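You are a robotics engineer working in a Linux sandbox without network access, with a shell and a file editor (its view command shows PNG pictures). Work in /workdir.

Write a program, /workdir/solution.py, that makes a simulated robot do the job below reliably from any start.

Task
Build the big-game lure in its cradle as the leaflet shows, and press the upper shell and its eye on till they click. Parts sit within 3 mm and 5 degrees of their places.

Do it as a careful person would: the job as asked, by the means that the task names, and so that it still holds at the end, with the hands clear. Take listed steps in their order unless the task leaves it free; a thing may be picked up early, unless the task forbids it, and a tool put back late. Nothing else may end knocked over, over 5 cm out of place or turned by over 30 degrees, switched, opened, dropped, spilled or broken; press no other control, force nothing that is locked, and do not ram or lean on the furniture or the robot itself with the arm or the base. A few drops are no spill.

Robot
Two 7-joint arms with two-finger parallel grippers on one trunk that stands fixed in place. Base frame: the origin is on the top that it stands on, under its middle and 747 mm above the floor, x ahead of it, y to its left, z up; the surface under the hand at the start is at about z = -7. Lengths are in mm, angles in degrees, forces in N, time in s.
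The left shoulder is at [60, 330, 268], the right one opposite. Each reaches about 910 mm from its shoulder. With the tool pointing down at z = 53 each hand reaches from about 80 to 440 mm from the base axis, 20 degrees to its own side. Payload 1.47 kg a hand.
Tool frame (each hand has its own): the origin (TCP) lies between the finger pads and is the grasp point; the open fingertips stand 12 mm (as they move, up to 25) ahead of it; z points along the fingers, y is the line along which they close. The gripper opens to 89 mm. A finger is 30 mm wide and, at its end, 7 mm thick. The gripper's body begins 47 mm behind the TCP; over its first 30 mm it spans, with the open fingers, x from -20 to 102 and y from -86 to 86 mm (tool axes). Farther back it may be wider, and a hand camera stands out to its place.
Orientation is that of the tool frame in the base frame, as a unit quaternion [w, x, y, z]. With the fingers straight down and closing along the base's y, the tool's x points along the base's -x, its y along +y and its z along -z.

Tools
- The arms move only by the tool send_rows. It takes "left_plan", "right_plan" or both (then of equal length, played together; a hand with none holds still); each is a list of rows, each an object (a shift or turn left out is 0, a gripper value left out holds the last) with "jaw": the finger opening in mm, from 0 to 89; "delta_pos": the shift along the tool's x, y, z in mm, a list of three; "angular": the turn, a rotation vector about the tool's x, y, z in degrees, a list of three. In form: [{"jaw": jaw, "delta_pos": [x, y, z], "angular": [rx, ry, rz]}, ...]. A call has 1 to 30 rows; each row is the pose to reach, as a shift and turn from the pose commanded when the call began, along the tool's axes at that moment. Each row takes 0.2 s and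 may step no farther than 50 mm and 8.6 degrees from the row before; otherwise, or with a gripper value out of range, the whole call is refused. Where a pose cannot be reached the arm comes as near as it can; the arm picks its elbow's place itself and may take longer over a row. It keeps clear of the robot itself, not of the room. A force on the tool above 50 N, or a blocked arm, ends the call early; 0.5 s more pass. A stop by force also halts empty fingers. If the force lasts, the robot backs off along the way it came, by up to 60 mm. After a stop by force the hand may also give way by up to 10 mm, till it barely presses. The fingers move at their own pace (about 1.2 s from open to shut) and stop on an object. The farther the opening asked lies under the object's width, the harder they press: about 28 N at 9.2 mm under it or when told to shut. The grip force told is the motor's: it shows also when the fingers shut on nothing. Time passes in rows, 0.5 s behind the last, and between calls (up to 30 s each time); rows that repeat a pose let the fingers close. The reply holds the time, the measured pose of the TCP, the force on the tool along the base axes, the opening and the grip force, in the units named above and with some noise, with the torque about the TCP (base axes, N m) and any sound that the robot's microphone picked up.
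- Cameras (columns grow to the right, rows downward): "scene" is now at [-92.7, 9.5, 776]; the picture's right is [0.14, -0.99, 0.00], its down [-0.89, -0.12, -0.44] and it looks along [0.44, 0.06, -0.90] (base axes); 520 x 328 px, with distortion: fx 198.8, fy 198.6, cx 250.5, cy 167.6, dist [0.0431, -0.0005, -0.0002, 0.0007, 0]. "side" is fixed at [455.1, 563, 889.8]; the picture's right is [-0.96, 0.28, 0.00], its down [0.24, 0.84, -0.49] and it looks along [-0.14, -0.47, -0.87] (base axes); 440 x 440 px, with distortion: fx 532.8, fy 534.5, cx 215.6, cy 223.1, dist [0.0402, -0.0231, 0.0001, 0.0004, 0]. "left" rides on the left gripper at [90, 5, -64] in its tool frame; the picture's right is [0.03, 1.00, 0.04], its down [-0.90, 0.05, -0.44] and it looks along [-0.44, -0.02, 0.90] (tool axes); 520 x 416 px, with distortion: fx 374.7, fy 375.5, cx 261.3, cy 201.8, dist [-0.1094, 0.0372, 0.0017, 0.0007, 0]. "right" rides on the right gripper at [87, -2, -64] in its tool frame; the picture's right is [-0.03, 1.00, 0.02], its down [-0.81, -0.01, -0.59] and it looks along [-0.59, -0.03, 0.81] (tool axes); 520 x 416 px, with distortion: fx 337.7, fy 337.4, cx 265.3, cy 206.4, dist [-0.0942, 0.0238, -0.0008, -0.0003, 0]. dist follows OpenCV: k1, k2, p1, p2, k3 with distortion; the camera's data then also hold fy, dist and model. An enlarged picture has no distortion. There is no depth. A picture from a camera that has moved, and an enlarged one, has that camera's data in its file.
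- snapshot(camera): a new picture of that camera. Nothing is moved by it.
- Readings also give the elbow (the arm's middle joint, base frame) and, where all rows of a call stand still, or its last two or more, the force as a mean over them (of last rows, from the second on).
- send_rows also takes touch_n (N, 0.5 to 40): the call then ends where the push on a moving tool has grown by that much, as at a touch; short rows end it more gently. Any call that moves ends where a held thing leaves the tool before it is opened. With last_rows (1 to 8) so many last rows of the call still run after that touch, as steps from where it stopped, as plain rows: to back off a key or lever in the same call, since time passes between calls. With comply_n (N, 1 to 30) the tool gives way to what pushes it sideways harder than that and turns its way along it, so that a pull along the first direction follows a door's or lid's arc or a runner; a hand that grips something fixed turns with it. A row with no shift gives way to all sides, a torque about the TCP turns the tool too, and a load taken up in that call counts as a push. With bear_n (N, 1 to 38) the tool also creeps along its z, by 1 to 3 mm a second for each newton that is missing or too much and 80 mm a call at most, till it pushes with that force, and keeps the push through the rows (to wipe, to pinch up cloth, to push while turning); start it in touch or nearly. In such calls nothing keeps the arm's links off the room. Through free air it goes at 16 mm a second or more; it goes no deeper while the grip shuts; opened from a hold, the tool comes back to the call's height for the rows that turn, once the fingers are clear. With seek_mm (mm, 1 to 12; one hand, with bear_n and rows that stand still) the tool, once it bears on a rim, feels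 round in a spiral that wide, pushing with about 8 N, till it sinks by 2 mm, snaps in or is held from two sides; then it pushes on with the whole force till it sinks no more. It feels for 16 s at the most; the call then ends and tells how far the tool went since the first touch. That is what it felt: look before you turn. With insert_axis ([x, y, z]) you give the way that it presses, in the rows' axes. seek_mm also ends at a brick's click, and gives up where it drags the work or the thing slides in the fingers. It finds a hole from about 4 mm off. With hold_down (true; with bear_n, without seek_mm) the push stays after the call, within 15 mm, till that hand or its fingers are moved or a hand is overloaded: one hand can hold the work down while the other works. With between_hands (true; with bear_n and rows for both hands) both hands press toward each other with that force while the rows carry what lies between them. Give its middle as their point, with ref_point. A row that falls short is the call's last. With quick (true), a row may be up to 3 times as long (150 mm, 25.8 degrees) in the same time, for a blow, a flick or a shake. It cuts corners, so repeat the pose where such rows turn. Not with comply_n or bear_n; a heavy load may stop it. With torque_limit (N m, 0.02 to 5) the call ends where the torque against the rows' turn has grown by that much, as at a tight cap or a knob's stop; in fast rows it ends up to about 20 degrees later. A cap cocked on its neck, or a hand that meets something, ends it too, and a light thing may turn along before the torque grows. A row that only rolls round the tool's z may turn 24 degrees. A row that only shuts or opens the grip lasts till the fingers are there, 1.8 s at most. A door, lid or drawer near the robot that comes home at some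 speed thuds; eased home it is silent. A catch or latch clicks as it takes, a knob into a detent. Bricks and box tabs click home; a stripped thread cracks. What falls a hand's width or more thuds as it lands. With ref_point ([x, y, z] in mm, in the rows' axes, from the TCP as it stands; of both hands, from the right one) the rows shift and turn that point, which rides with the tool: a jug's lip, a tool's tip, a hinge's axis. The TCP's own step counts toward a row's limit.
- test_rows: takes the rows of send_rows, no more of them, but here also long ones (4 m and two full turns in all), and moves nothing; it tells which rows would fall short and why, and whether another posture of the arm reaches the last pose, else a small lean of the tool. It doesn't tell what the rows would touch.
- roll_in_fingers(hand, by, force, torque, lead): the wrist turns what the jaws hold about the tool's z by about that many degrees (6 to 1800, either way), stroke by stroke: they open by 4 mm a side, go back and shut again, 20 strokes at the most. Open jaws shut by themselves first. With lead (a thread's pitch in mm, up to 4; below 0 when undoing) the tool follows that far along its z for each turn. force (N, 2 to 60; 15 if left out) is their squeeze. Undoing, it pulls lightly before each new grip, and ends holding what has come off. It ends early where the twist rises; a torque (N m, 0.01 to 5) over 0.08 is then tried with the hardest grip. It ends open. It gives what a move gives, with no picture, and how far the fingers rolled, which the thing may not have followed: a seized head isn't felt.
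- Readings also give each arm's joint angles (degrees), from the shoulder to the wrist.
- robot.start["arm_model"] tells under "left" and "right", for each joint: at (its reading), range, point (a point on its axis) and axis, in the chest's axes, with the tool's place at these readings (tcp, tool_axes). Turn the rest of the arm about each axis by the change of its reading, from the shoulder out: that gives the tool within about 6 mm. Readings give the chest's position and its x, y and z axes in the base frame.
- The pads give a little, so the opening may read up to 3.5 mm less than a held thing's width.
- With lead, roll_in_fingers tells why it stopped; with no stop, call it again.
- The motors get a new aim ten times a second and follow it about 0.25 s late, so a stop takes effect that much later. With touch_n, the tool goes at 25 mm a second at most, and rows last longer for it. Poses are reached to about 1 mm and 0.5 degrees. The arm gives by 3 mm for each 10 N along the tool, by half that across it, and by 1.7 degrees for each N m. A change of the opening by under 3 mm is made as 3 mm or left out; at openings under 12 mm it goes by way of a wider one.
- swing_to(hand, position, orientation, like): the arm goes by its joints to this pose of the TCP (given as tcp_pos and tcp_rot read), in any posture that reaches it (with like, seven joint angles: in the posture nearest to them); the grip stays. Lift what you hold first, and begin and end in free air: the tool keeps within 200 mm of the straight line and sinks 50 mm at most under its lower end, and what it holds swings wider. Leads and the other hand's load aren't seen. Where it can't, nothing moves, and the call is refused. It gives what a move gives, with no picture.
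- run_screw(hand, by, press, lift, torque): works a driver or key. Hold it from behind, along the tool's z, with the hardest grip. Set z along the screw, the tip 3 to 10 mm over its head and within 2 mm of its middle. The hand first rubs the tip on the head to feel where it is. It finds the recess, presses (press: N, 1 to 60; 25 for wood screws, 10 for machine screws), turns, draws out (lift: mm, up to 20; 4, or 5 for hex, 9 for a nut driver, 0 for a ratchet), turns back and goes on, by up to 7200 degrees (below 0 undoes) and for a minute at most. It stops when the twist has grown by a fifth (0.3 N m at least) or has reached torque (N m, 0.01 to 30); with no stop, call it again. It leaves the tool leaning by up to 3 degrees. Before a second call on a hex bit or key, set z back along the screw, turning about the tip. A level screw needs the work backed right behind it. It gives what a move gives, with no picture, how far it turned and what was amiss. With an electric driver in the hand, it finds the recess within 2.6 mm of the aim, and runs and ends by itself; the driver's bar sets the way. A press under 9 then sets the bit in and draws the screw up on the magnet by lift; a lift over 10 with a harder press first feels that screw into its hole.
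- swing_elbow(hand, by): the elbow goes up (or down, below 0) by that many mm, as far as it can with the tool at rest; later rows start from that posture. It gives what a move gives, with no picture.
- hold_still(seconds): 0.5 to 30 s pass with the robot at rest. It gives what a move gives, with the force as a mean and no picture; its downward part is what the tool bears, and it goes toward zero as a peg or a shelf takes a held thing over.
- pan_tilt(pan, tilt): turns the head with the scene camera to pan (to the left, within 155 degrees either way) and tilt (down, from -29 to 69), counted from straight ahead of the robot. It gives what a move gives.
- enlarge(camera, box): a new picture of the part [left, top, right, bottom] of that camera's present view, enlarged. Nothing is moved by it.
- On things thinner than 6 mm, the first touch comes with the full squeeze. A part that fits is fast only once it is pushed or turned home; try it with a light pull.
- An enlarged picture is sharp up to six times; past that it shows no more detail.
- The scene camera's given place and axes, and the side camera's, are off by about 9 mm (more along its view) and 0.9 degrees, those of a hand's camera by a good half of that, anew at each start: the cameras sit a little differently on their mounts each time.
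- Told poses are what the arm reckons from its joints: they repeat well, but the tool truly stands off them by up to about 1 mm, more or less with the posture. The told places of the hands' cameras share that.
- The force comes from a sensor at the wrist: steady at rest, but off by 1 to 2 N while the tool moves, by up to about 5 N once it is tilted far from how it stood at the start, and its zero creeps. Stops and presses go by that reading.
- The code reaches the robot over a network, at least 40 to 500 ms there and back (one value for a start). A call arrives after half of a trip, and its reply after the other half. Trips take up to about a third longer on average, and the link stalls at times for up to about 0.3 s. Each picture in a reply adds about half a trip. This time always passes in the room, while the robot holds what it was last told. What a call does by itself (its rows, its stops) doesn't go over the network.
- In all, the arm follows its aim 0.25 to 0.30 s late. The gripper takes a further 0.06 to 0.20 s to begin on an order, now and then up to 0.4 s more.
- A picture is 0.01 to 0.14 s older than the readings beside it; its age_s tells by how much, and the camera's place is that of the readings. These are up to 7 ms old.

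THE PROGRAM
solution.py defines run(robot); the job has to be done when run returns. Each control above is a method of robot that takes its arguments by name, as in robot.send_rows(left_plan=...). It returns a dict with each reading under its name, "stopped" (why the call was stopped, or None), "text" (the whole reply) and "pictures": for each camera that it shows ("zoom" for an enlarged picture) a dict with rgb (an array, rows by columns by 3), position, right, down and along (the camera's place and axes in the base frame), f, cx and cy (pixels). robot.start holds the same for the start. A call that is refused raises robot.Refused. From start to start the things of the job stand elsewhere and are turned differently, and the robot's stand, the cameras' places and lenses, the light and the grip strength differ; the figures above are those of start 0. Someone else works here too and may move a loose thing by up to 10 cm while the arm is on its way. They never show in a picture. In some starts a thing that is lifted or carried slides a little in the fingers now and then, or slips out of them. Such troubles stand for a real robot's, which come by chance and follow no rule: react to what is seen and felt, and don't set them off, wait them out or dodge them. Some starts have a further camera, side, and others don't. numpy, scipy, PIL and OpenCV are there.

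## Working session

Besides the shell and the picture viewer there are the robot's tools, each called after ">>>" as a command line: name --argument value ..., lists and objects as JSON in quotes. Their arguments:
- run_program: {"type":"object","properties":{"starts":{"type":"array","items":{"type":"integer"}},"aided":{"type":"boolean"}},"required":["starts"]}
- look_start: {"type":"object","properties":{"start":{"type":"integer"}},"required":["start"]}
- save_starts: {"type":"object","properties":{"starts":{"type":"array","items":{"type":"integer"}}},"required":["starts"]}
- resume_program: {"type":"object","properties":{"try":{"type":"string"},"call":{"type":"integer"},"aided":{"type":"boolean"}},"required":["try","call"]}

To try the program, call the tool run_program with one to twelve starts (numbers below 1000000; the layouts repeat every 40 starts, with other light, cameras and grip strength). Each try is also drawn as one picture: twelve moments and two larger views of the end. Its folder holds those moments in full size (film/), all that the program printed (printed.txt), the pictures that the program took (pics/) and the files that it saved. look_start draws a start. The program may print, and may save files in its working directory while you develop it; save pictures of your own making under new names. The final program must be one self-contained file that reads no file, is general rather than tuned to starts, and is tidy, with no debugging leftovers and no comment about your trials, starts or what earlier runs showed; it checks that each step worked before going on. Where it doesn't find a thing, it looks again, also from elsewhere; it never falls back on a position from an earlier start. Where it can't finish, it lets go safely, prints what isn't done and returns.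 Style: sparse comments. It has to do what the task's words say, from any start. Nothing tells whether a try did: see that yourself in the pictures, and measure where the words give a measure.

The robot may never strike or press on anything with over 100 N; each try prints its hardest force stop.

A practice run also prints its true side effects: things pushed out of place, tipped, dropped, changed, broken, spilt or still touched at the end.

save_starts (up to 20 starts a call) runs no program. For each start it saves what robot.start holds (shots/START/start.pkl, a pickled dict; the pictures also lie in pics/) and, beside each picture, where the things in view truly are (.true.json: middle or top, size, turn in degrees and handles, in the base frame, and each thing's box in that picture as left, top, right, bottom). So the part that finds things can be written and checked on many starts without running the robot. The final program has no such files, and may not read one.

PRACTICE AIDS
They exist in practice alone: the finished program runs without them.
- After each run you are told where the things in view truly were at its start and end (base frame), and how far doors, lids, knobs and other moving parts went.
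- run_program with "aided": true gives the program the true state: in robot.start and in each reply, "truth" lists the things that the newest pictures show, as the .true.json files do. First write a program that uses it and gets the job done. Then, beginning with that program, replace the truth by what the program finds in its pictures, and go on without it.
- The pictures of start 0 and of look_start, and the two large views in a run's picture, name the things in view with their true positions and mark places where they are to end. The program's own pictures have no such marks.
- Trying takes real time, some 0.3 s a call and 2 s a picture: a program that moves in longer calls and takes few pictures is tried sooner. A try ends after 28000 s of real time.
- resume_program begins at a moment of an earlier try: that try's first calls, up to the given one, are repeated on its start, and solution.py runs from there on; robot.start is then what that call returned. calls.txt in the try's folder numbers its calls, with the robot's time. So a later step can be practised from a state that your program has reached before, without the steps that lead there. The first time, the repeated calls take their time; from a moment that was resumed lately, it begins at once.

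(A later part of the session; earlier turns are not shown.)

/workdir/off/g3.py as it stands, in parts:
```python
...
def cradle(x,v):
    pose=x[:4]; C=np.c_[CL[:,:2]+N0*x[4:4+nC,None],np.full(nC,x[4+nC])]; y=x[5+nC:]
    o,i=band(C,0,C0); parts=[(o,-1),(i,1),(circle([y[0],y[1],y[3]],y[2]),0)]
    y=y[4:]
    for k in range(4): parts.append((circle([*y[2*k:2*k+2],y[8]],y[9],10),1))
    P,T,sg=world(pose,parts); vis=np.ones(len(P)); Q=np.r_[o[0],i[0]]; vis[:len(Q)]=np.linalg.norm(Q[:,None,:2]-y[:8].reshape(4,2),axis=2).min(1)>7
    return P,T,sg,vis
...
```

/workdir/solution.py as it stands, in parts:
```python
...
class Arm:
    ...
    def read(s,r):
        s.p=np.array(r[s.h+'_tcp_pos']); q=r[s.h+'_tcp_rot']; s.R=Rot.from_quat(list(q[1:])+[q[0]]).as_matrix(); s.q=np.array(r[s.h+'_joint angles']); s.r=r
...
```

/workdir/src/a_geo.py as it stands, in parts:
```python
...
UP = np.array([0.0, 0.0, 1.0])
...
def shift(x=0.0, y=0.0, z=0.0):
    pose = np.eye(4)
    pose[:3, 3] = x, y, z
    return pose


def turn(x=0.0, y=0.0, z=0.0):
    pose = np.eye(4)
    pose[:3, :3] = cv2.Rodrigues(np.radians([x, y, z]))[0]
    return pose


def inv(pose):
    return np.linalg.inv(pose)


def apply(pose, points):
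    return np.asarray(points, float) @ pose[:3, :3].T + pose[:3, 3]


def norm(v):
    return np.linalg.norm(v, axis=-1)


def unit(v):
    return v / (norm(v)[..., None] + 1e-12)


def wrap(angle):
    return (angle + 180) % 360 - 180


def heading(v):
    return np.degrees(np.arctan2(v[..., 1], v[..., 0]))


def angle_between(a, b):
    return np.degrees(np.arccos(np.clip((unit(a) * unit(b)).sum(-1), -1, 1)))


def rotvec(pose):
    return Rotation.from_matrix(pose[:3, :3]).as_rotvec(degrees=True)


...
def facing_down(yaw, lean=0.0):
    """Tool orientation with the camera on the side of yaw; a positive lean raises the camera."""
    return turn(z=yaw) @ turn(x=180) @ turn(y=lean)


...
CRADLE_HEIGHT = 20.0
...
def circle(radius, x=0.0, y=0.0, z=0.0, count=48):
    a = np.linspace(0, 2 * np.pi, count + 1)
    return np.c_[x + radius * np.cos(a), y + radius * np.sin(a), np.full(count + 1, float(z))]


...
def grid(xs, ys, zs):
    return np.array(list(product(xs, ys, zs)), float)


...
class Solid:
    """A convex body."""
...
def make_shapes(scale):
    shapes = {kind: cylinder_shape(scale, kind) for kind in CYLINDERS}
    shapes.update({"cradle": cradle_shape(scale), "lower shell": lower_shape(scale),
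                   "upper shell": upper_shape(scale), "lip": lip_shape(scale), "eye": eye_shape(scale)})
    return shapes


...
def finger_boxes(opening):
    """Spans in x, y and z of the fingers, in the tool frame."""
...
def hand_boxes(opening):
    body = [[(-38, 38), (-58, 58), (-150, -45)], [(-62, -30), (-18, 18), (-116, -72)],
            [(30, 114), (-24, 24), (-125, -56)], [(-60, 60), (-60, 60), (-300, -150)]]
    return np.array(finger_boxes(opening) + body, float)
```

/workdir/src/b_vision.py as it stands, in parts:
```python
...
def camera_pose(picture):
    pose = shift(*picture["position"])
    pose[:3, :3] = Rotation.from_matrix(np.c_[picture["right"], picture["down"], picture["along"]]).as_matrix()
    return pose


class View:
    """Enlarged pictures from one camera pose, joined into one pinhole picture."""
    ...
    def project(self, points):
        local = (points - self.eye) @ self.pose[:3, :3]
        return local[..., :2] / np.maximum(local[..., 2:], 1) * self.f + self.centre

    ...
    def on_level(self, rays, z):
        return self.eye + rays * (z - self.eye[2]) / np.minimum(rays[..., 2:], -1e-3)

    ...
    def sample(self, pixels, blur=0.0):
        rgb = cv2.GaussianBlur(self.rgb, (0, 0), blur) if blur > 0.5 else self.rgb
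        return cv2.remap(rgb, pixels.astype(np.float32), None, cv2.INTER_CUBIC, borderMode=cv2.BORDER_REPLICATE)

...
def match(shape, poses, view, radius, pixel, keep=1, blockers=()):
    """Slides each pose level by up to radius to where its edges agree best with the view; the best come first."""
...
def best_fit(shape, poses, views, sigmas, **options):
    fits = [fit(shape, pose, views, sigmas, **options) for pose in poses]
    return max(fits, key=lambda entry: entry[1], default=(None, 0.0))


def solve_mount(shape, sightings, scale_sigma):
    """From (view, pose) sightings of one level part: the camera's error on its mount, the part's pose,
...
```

View /workdir/v/a.png

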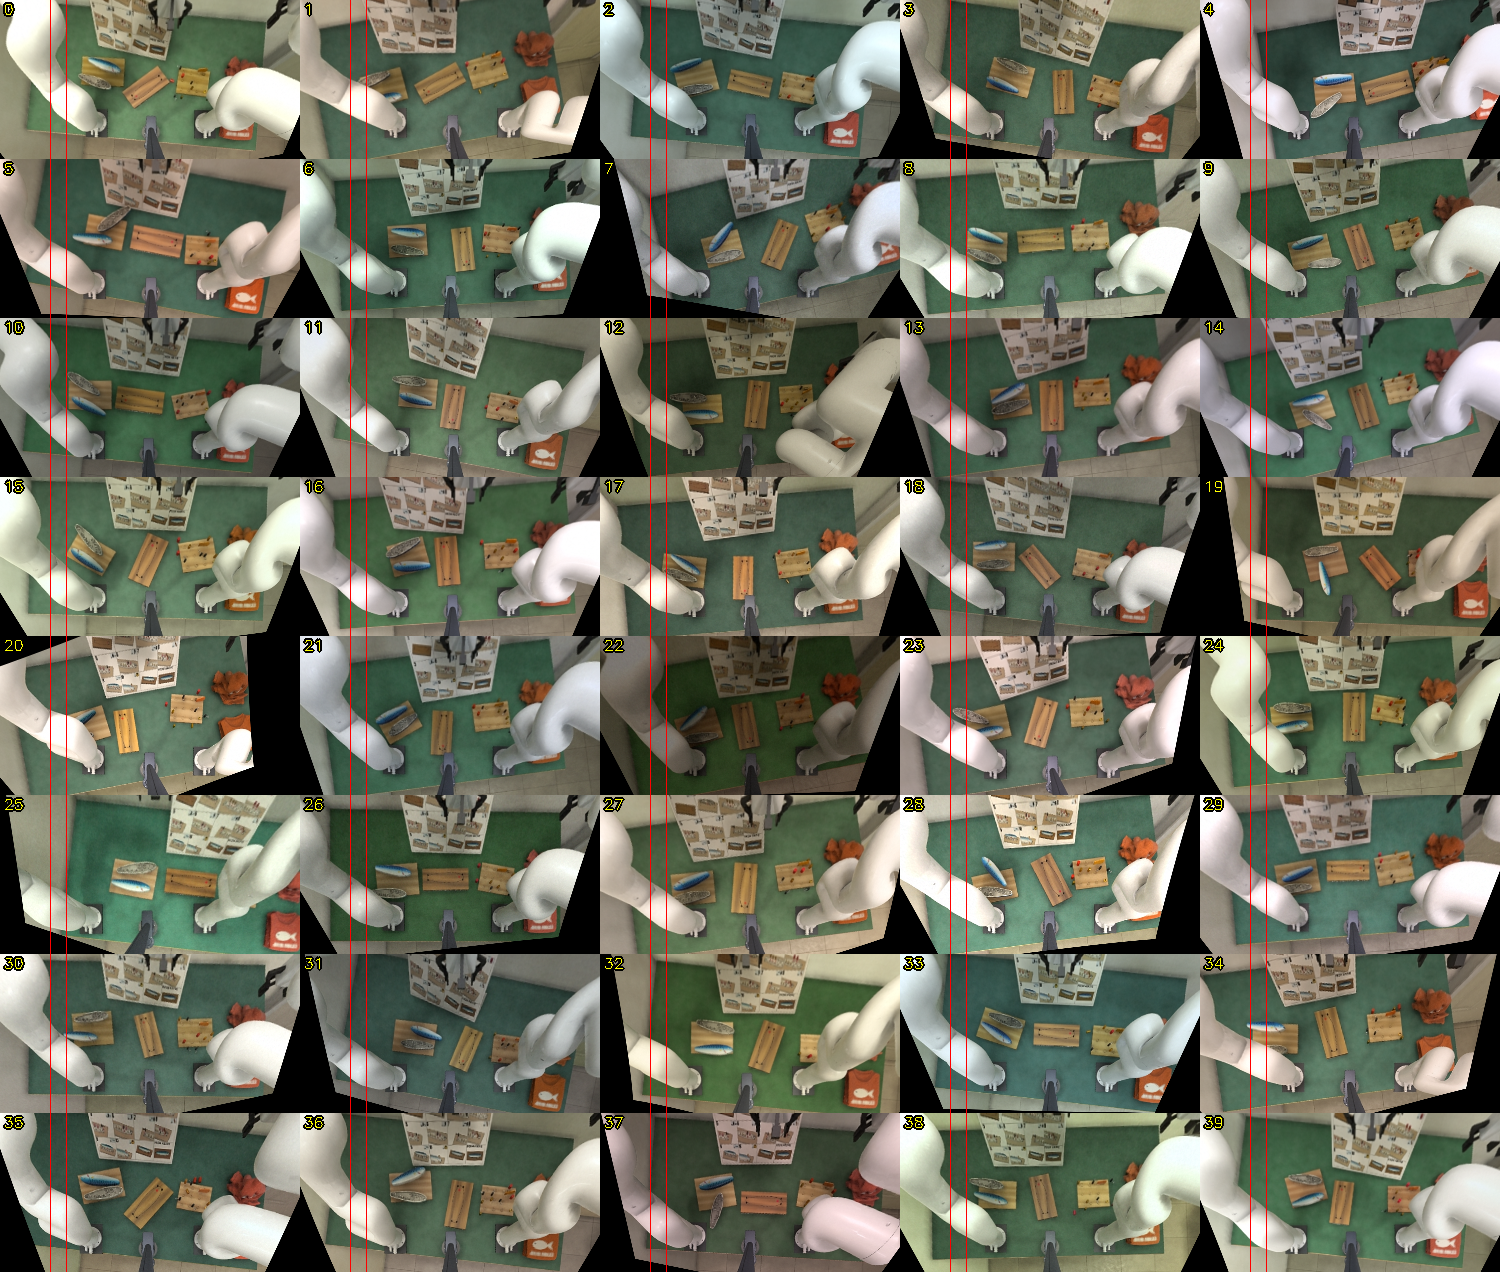

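```bash
cd /workdir; cat > src/c_arm.py <<'E'

# ---------------------------------------------------------------- arms

class Trouble(Exception):
    """A step did not work."""


def enlarged(robot, camera, lens, pose, points, tiles):
    """Pictures, tiles by tiles, that cover the points as far as the camera at this pose sees them."""
    height, width = lens["rgb"].shape[:2]
    size = np.array([width, height], float)
    local = apply(inv(pose), points)
    local = np.c_[np.clip(local[:, :2] / np.maximum(local[:, 2:], 1), -1.3, 1.3), np.ones(len(local))]
    matrix = np.array([[lens["f"], 0, lens["cx"]], [0, lens.get("fy", lens["f"]), lens["cy"]], [0, 0, 1]])
    pixels = cv2.projectPoints(local, np.zeros(3), np.zeros(3), matrix, lens.get("dist"))[0][:, 0]
    low, high = np.clip(pixels.min(0), 0, size), np.clip(pixels.max(0), 0, size)
    tile = size * np.clip(((high - low) / size).max() / (0.92 * tiles + 0.08), 1 / 6, 1)
    counts = np.maximum(np.ceil(((high - low) / tile - 0.08) / 0.92 - 0.01), 1).astype(int)
    pictures = []
    for cell in product(*map(range, counts)):
        middle = np.clip((low + high) / 2 + (cell - (counts - 1) / 2) * 0.92 * tile, tile / 2, size - tile / 2)
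        box = np.r_[middle - tile / 2, middle + tile / 2].round(2).tolist()
        pictures.append(robot.enlarge(camera=camera, box=box)["pictures"]["zoom"])
    return pictures


class Arm:
    def __init__(self, robot, side):
        self.robot, self.side = robot, side
        model = robot.start["arm_model"][side]
        self.shoulder = np.add(robot.start["chest position"], model["point"][0])
        self.sense = np.sign(model["axis"][0][2])
        self.note(robot.start)
        self.lens = robot.start["pictures"].get(side) or robot.snapshot(camera=side)["pictures"][side]
        self.mount = inv(self.pose) @ camera_pose(self.lens)
        self.mount_error = np.eye(4)

    def note(self, reply):
        w, x, y, z = reply[self.side + "_tcp_rot"]
        self.pose = shift(*reply[self.side + "_tcp_pos"])
        self.pose[:3, :3] = Rotation.from_quat([x, y, z, w]).as_matrix()
        self.joints = np.array(reply[self.side + "_joint angles"], float)
        self.opening = reply[self.side + "_opening"]
        self.force = np.array(reply[self.side + "_ft_force"], float)
        return reply

    def bearing(self, pose):
        return heading(pose[:3, 3] - self.shoulder)

    def posture(self, pose):
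        """Wrist centre from the shoulder, wrist bend and tool roll that the pose needs with the elbow up."""
        z = pose[:3, 2]
        flange = pose[:3, 3] - 247 * z - self.shoulder
        forearm = unit(flange * [1, 1, 0])
        for _ in range(4):
            offset = unit(forearm - (forearm @ z) * z)
            wrist = flange - 76 * offset
            span = norm(wrist)
            slope = (np.arcsin(wrist[2] / span) - np.radians(12.75)
                     - np.arccos(np.clip((span ** 2 + 351 ** 2 - 298 ** 2) / (702 * span), -1, 1)))
            forearm = np.cos(slope) * unit(wrist * [1, 1, 0]) + np.sin(slope) * UP
        return wrist, angle_between(forearm, z), heading(offset @ pose[:3, :2])

    def strain(self, pose):
        """About 0 for an easy pose; from about 10 on it is likely out of reach."""
        wrist, bend, roll = self.posture(pose)
        excess = [(175 - norm(wrist)) / 12, (norm(wrist) - 590) / 16, (25 - bend) / 8, (bend - 115) / 10,
                  (abs(roll) - 163) / 5]
        return float((np.maximum(excess, 0) ** 2).sum())

    def aimed(self, target, distance, yaw, lean):
        """The tool pose whose camera has the target in the middle of its picture."""
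        tool = facing_down(yaw, lean)
        return shift(*(target - apply(tool @ self.mount, [0, 0, distance]))) @ tool

    def rows(self, start, poses, jaw=None):
        steps = [inv(start) @ pose for pose in poses]
        grip = {} if jaw is None else {"jaw": float(np.clip(jaw, 0, 89))}
        return {self.side + "_plan": [{"delta_pos": s[:3, 3].tolist(), "angular": rotvec(s).tolist(), **grip}
                                      for s in steps]}

    def can_follow(self, poses):
        try:
            return "fall short" not in self.robot.test_rows(**self.rows(self.pose, poses))["text"]
        except self.robot.Refused:
            return False

    def follow(self, poses, step=40.0, jaw=None, **options):
        """Moves straight from pose to pose, by at most step a row. Only a touch that was asked for may stop it."""
        start, dense = self.pose, []
        for a, b in zip([start] + poses, poses):
            travel, spin = b[:3, 3] - a[:3, 3], rotvec(inv(a) @ b)
            count = int(max(norm(travel) / step, norm(spin) / 8.3)) + 1
            dense += [shift(*(travel * k / count)) @ a @ turn(*(spin * k / count)) for k in range(1, count + 1)]
        dense.append(dense[-1])
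        for first in range(0, len(dense), 30):
            part = dense[first:first + 30]
            reply = self.note(self.robot.send_rows(**self.rows(start, part, jaw), **options))
            start = part[-1]
            if reply["stopped"]:
                break
        if not options and (reply["stopped"] or norm((self.pose - poses[-1])[:3, 3]) > 12):
            raise Trouble(f"the {self.side} arm did not arrive ({reply['stopped'] or 'out of reach'})")
        return reply

    def rise(self, by, step=25.0, **options):
        return self.follow([shift(z=by) @ self.pose], step, **options)

    def set_jaw(self, opening):
        return self.note(self.robot.send_rows(**self.rows(np.eye(4), [np.eye(4)], opening)))

    def swing(self, pose):
        """Goes to an upright tool pose by the joints, into the elbow-up posture."""
        x, y, z, w = Rotation.from_matrix(pose[:3, :3]).as_quat().tolist()
        like = [self.sense * self.bearing(pose), -25, 0, 140, 0, 65, -self.sense * self.posture(pose)[2]]
        self.note(self.robot.swing_to(hand=self.side, position=pose[:3, 3].tolist(), orientation=[w, x, y, z],
                                      like=[float(angle) for angle in like]))

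    def look(self, points, tiles=1):
        camera = self.pose @ self.mount @ self.mount_error
        view = View(enlarged(self.robot, self.side, self.lens, camera, points, tiles), self.mount_error)
        self.pose = view.tool = view.told @ inv(self.mount)
        view.blockers = [(Solid(grid(*box)), view.tool) for box in finger_boxes(self.opening)]
        return view

E
cat > src/d_job.py <<'E'

def around(centre, radius):
    return circle(radius, *centre, 12)


def rescaled(pose, view, scale):
    """Where a part of nominal size would look as one of that scale does at the pose."""
    return shift(*((pose[:3, 3] - view.eye) * (1 / scale - 1))) @ pose


class Job:
    def __init__(self, robot):
        self.robot = robot
        self.left, self.right = Arm(robot, "left"), Arm(robot, "right")
        self.scale, self.shapes, self.table = 1.0, make_shapes(1.0), -5.0

    def park_pose(self, arm):
        return shift(arm.shoulder[0] + 240, arm.shoulder[1] - (100 if arm is self.right else 0), 290) @ facing_down(0)

    def start_up(self):
        for arm in (self.left, self.right):
            x, y, z = arm.pose[:3, 3]
            arm.follow([shift(min(x, 370) - x, 0, max(z, 310) - z) @ arm.pose])
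            arm.swing(self.park_pose(arm))

    def scene_view(self, points, tiles):
        lens = self.robot.snapshot(camera="scene")["pictures"]["scene"]
        return View(enlarged(self.robot, "scene", lens, camera_pose(lens), points, tiles))

    def find_cradle(self, view):
        shape = self.shapes["cradle"]
        middle = shift(270, -50, self.table + CRADLE_HEIGHT)
        poses = [middle @ turn(z=yaw) for yaw in range(0, 360, 3)]
        poses = match(shape, poses, view, 260, 2.5, keep=3)
        poses = [found for pose in poses for flip in (0, 180) for found in match(
            shape, [rescaled(pose, view, k) @ turn(z=flip + d) for k in (1, 0.94, 0.97, 1.03, 1.06) for d in (-1, 0, 1)],
            view, 30, 1.2)]
        pose, share = best_fit(shape, poses, [view], [20, 20, 20, 0.7, 0.7, 3], reaches=(3, 2, 1.5, 1.5))
        spot = view.on_level(pose[:3, 3] - view.eye, middle[2, 3])
        return shift(*spot) @ turn(z=heading(pose[:3, 0])), share

    def calibrate(self, arm, scale_sigma):
        shape, sightings = self.shapes["cradle"], []
        for roll, lean, distance in ((0, 5, 260), (60, -12, 200), (140, 20, 400), (120, -10, 200), (-70, 30, 190), (-140, -5, 330)):
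            bearing = arm.bearing(self.cradle)
            options = [(abs(r) / 30 + abs(l) / 10 + abs(d) / 40, arm.aimed(self.cradle[:3, 3], distance + d, bearing + roll + r, lean + l))
                       for r in (-20, 0, 20) for l in (-10, 0, 10, 20) for d in (-30, 0, 40)]
            pose = min(options, key=lambda o: o[0] + arm.strain(o[1]) + max(0, 30 - self.leaflet_gap(o[1])) + max(0, 85 - o[1][2, 3]))[1]
            route = self.route(arm, arm.pose, pose)
            if not arm.can_follow(route):
                print('skip', roll, arm.strain(pose))
                continue
            arm.follow(route)
            view = arm.look(apply(self.cradle, grid((-135, 135), (-50, 50), [0])))
            poses = [rescaled(self.cradle, view, k) @ turn(z=d) for k in (1, 0.94, 0.97, 1.03, 1.06) for d in (-2, -1, 0, 1, 2)]
            pose, share = best_fit(shape, match(shape, poses, view, 40, 1.2, keep=2), [view], [10, 10, 10, 0.7, 0.7, 3], reaches=(3, 2, 1.2, 0.8, 0.6))
            print('cal', arm.side, roll, round(share, 2), arm.joints, np.round(arm.posture(arm.pose)[1:]))
            if share > 0.5:
                sightings.append((view, pose))
                error, self.cradle, scale, slack = solve_mount(shape, sightings, scale_sigma)
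        print('calibrated', error[:3, 3], rotvec(error), self.cradle[:3, 3], heading(self.cradle[:3, 0]), 270 * scale * self.scale, slack)
        arm.mount_error = error
        self.scale *= scale
        self.shapes = make_shapes(self.scale)
        self.table = self.cradle[2, 3] - CRADLE_HEIGHT * self.scale

    def find_leaflet(self, view):
        """Pose of the middle of the leaflet's lower edge, with x pointing behind it."""
        best = []
        for yaw in range(-30, 31, 2):
            frame = shift(500, 0, self.table) @ turn(z=yaw)
            xs, ys = np.arange(-130, 130, 4.0), np.arange(-480, 480, 10.0)
            paper = view.sample(view.project(apply(frame, grid(xs, ys, [0])).reshape(len(xs), len(ys), 3)))[..., [0, 2]].min(2)
            rise = np.clip(np.log((paper[2:] + 10) / (paper[:-2] + 10)), 0, 0.6)
            score = cv2.blur(rise, (41, 1), borderType=cv2.BORDER_CONSTANT)
            i, j = np.unravel_index(score.argmax(), score.shape)
            best.append((score[i, j], frame @ shift(xs[i + 1], ys[j])))
        return max(best, key=lambda entry: entry[0])[::-1]

    def leaflet_gap(self, pose, load=np.zeros((0, 3))):
        points = apply(inv(self.leaflet) @ pose, np.r_[HAND_CORNERS, load])
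        return np.max([points @ [-0.89, 0, 0.45], points[:, 2] - 265, np.abs(points[:, 1]) - 215], axis=0).min()

    def route(self, arm, start, goal, load=np.zeros((0, 3))):
        """Poses from start to goal that keep the wrist in its range and clear of the arm's column and the leaflet."""
        yaws = [heading(pose[:3, 1]) + 90 for pose in (start, goal)]
        tilts = [rotvec(inv(facing_down(yaw)) @ pose) for yaw, pose in zip(yaws, (start, goal))]
        rolls = [-arm.sense * arm.joints[6] if start is arm.pose else arm.posture(start)[2], arm.posture(goal)[2]]
        spin = rolls[1] - rolls[0] + arm.bearing(goal) - arm.bearing(start)
        spin += wrap(yaws[1] - yaws[0] - spin)
        count = int(np.clip(max(norm((goal - start)[:3, 3]) / 70, abs(spin) / 40), 1, 8))
        poses = []
        for share in np.arange(1, count) / count:
            spot = start[:3, 3] + share * (goal - start)[:3, 3]
            out = (spot - arm.shoulder) * [1, 1, 0]
            spot = spot + unit(out) * max(0, 240 - norm(out))
            pose = shift(*spot) @ facing_down(yaws[0] + share * spin) @ turn(*(tilts[0] + share * (tilts[1] - tilts[0])))
            poses.append(shift(*(self.leaflet[:3, :3] @ [-0.89, 0, 0.45] * max(0, 30 - self.leaflet_gap(pose, load)))) @ pose)
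        return poses + [goal]


HAND_CORNERS = np.concatenate([grid(*box) for box in hand_boxes(89)])
E
cat > src/dev.py <<'E'

import pickle as _pk, time as _time
np.set_printoptions(suppress=True, precision=2, linewidth=200)
DUMP = []
def dump(tag, view, **kw):
    DUMP.append(dict(tag=tag, rgb=np.clip(view.rgb + 0.5, 0, 255).astype(np.uint8), state={k: v for k, v in view.__dict__.items() if k not in ('rgb', 'blockers')},
                     blockers=[(s.corners, p) for s, p in view.blockers], **kw))
def T(robot, name): return [t for t in robot.start['truth'] if name in t['name']]
E
cat > src/e3.py <<'E'
def run(robot):
    try: run1(robot)
    finally: _pk.dump(DUMP, open('dump.pkl', 'wb'))
def run1(robot):
    t0=_time.time()
    j = Job(robot); j.start_up(); print(j.left.joints, j.right.joints)
    robot.pan_tilt(pan=0, tilt=60)
    v = j.scene_view(grid((40, 640), (-420, 420), [0]), 2); dump('scene', v)
    j.cradle, sh = j.find_cradle(v); j.leaflet, sl = j.find_leaflet(v)
    cr = T(robot, 'cradle')[0]
    print('cradle', j.cradle[:3, 3], heading(j.cradle[:3, 0]), sh, 'true', apply(shift(*cr['centre']) @ turn(z=cr['yaw']), [0, 8.6, 4]), cr['yaw'], cr['size'][0])
    print('leaflet', j.leaflet[:3, 3], heading(j.leaflet[:3, 0]), sl, [(apply(shift(*l['centre']) @ turn(z=l['yaw'] + 90), [-96, 0, 0]), l['yaw'] + 90) for l in T(robot, 'leaflet')])
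    dump('leaflet', j.scene_view(apply(j.leaflet, [(0, -230, 0), (0, 230, 0), (135, -230, 275), (135, 230, 275)]), 2), pose=j.leaflet)
    for arm, sig, centres in ((j.right, 0.05, [(290, -250), (290, -470)]), (j.left, 0.001, [(290, j.cradle[1, 3] + 290)])):
        j.calibrate(arm, sig)
        for c in centres:
            c = np.r_[c, j.table]
            opts = sorted([(arm.strain(p) + abs(l - 25) / 8 + max(0, 30 - j.leaflet_gap(p)), y, l, p) for y in range(0, 360, 15) for l in (5, 15, 25) for p in [arm.aimed(c, 420, y, l)]], key=lambda o: o[0])
            for cost, y, l, p in opts[:12]:
                r = j.route(arm, arm.pose, p)
                if arm.can_follow(r):
                    arm.follow(r); print('survey', c, round(cost, 1), y, l, arm.joints)
                    dump('survey', arm.look(around(c, 260), 3), scale=j.scale, table=j.table, side=arm.side, cradle=j.cradle, leaflet=j.leaflet, centre=c); break
                print('no', y, l)
        arm.follow(j.route(arm, arm.pose, j.park_pose(arm))); print('parked', arm.joints)
    print('time', _time.time() - t0)
    for t in T(robot, 'shell'):
        P = shift(*t['centre']) @ turn(z=t['yaw'])
        if norm((P[:3, 3] - j.left.shoulder)[:2]) < 185:
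            arm = j.left; arm.set_jaw(66)
            for flip in (0, 180):
                for x in (-20, 10, 40):
                    o = []
                    for lean in (-20, 0, 15, 30, 45):
                        G = P @ shift(x, 0, -5) @ facing_down(flip, lean) @ shift(z=-22)
                        r = j.route(arm, arm.pose, shift(z=70) @ G) + [G]
                        tx = robot.test_rows(**arm.rows(arm.pose, r))['text']
                        o.append(('OK' if 'fall short' not in tx else 'post' if 'another posture' in tx else 'no') + '/%d' % arm.strain(G))
                    print('probe', flip, x, o)
E
cat > build.sh <<'E'
#!/bin/bash
cd /workdir; cat src/a_geo.py src/b_vision.py src/c_arm.py src/d_*.py "$@" > solution.py; python3 -c "import ast;ast.parse(open('solution.py').read())"
E
chmod +x build.sh; ./build.sh src/dev.py src/e3.py; python3 -c "
import time,solution as S
t=time.time(); sh=S.make_shapes(1); print(time.time()-t,{k:(len(v.marks),len(v.cloud),[len(s.planes) for s in v.solids]) for k,v in sh.items()})"
```

```text
0.0907905101776123 {'weight': (96, 336, [146]), 'rattle': (96, 386, [146]), 'hanger': (130, 238, [146]), 'cradle': (184, 252, [50, 50, 50, 50]), 'lower shell': (376, 2213, [722]), 'upper shell': (120, 2233, [1442]), 'lip': (88, 504, [11, 6, 26]), 'eye': (24, 168, [194])}
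```

>>> run_program --starts '[22]' --aided true

```text
start 22: the program crashed; ended at 50 s after 33 calls; force stops 0; side effects: none; picture: runs/007_start22/film.png
truly, at the start (base frame, mm): lure cradle middle [259.0, 30.0, 13.0], turned -169.0 degrees; lower lure shell middle [189.0, 291.0, 18.0], turned 98.0 degrees; brass weight middle [276.0, -379.0, 10.0], turned -103.0 degrees; brass weight middle [253.0, -238.0, 10.0], turned -16.0 degrees; brass weight middle [304.0, -180.0, 19.0], turned 162.0 degrees; lure rattle middle [429.0, -300.0, 19.0], turned 176.0 degrees; lure rattle middle [241.0, -175.0, 10.0], turned 146.0 degrees; hook hanger middle [380.0, -206.0, 18.0], turned -76.0 degrees; hook hanger middle [287.0, -234.0, 18.0], turned 5.0 degrees; hook hanger middle [358.0, -285.0, 18.0], turned 165.0 degrees; diving lip middle [391.0, -281.0, 23.0], turned -85.0 degrees; upper lure shell middle [301.0, 333.0, 16.0], turned -48.0 degrees; lure eye middle [310.0, -344.0, 19.0], turned -80.0 degrees; lure leaflet middle [552.0, -8.0, 130.0], turned -83.0 degrees; orange t-shirt middle [465.0, -523.0, 29.0], its own corners (two of the hem, then the upper outer ends) [[484.0, -600.0, -2.0], [462.0, -531.0, -2.0], [552.0, -457.0, -2.0], [399.0, -591.0, -2.0]], the middle of its top edge [471.0, -437.0, 2.0], 21% lying open; lure fittings board middle [348.0, -259.0, 7.0], turned -80.0 degrees
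truly, at the end (base frame, mm): lure cradle middle [259.0, 30.0, 13.0], turned -169.0 degrees; lower lure shell middle [189.0, 291.0, 18.0], turned 98.0 degrees; brass weight middle [276.0, -379.0, 10.0], turned -103.0 degrees; brass weight middle [253.0, -238.0, 10.0], turned -16.0 degrees; brass weight middle [304.0, -180.0, 19.0], turned 162.0 degrees; lure rattle middle [429.0, -300.0, 19.0], turned 176.0 degrees; lure rattle middle [241.0, -175.0, 10.0], turned 146.0 degrees; hook hanger middle [380.0, -206.0, 18.0], turned -76.0 degrees; hook hanger middle [287.0, -234.0, 18.0], turned 5.0 degrees; hook hanger middle [358.0, -285.0, 18.0], turned 165.0 degrees; diving lip middle [391.0, -281.0, 23.0], turned -85.0 degrees; upper lure shell middle [301.0, 333.0, 16.0], turned -48.0 degrees; lure eye middle [310.0, -344.0, 19.0], turned -80.0 degrees; lure fittings board middle [348.0, -259.0, 7.0], turned -80.0 degrees; lure body board middle [248.0, 307.0, 2.0], turned -73.0 degrees; orange t-shirt middle [465.0, -523.0, 29.0], its own corners (two of the hem, then the upper outer ends) [[484.0, -600.0, -2.0], [462.0, -531.0, -2.0], [552.0, -457.0, -2.0], [399.0, -591.0, -2.0]], the middle of its top edge [471.0, -437.0, 2.0], 21% lying open
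[ -0.2 -48.6   0.1 145.6   0.1  83.1   0.1] [-21.3 -44.3  -0.9 143.4  -0.7  80.8 -22. ]
cradle [ 462.25 -188.9    15.  ] -166.19708820565245 0.11473126487946789 true [260.64  21.56  17.  ] -169.0 265.0
leaflet [456.34 -24.7   -5.  ] 6.000000000000001 0.59714806 [(array([456.72, -19.7 , 130.  ]), 7.0)]
cal right 0 0.11 [ -0.5  -6.7  22.3 131.7   5.1  50.  -20.2] [50. 17.]
cal right 60 0.16 [  6.1  -1.2  26.6 129.4 -12.2  57.2 -59.8] [57. 59.]
cal right 140 0.16 [   1.9    1.6    7.3   97.5    9.8   98.1 -150.7] [ 98. 151.]
cal right 120 0.1 [   5.    -8.5   20.3  144.5   -9.7   40.1 -106.9] [ 40. 103.]
cal right -70 0.14 [-43.3 -30.7  83.4 150.7   5.   23.6  68. ] [  36. -109.]
cal right -140 0.12 [-53.  -32.   49.7 133.2  30.9  69.6 101.7] [  62. -123.]
Traceback (most recent call last):
  File "solution.py", line 721, in run
    try: run1(robot)
         ~~~~^^^^^^^
  File "solution.py", line 734, in run1
    j.calibrate(arm, sig)
    ~~~~~~~~~~~^^^^^^^^^^
  File "solution.py", line 670, in calibrate
    print('calibrated', error[:3, 3], rotvec(error), self.cradle[:3, 3], heading(self.cradle[:3, 0]), 270 * scale * self.scale, slack)
                        ^^^^^
UnboundLocalError: cannot access local variable 'error' where it is not associated with a value
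```

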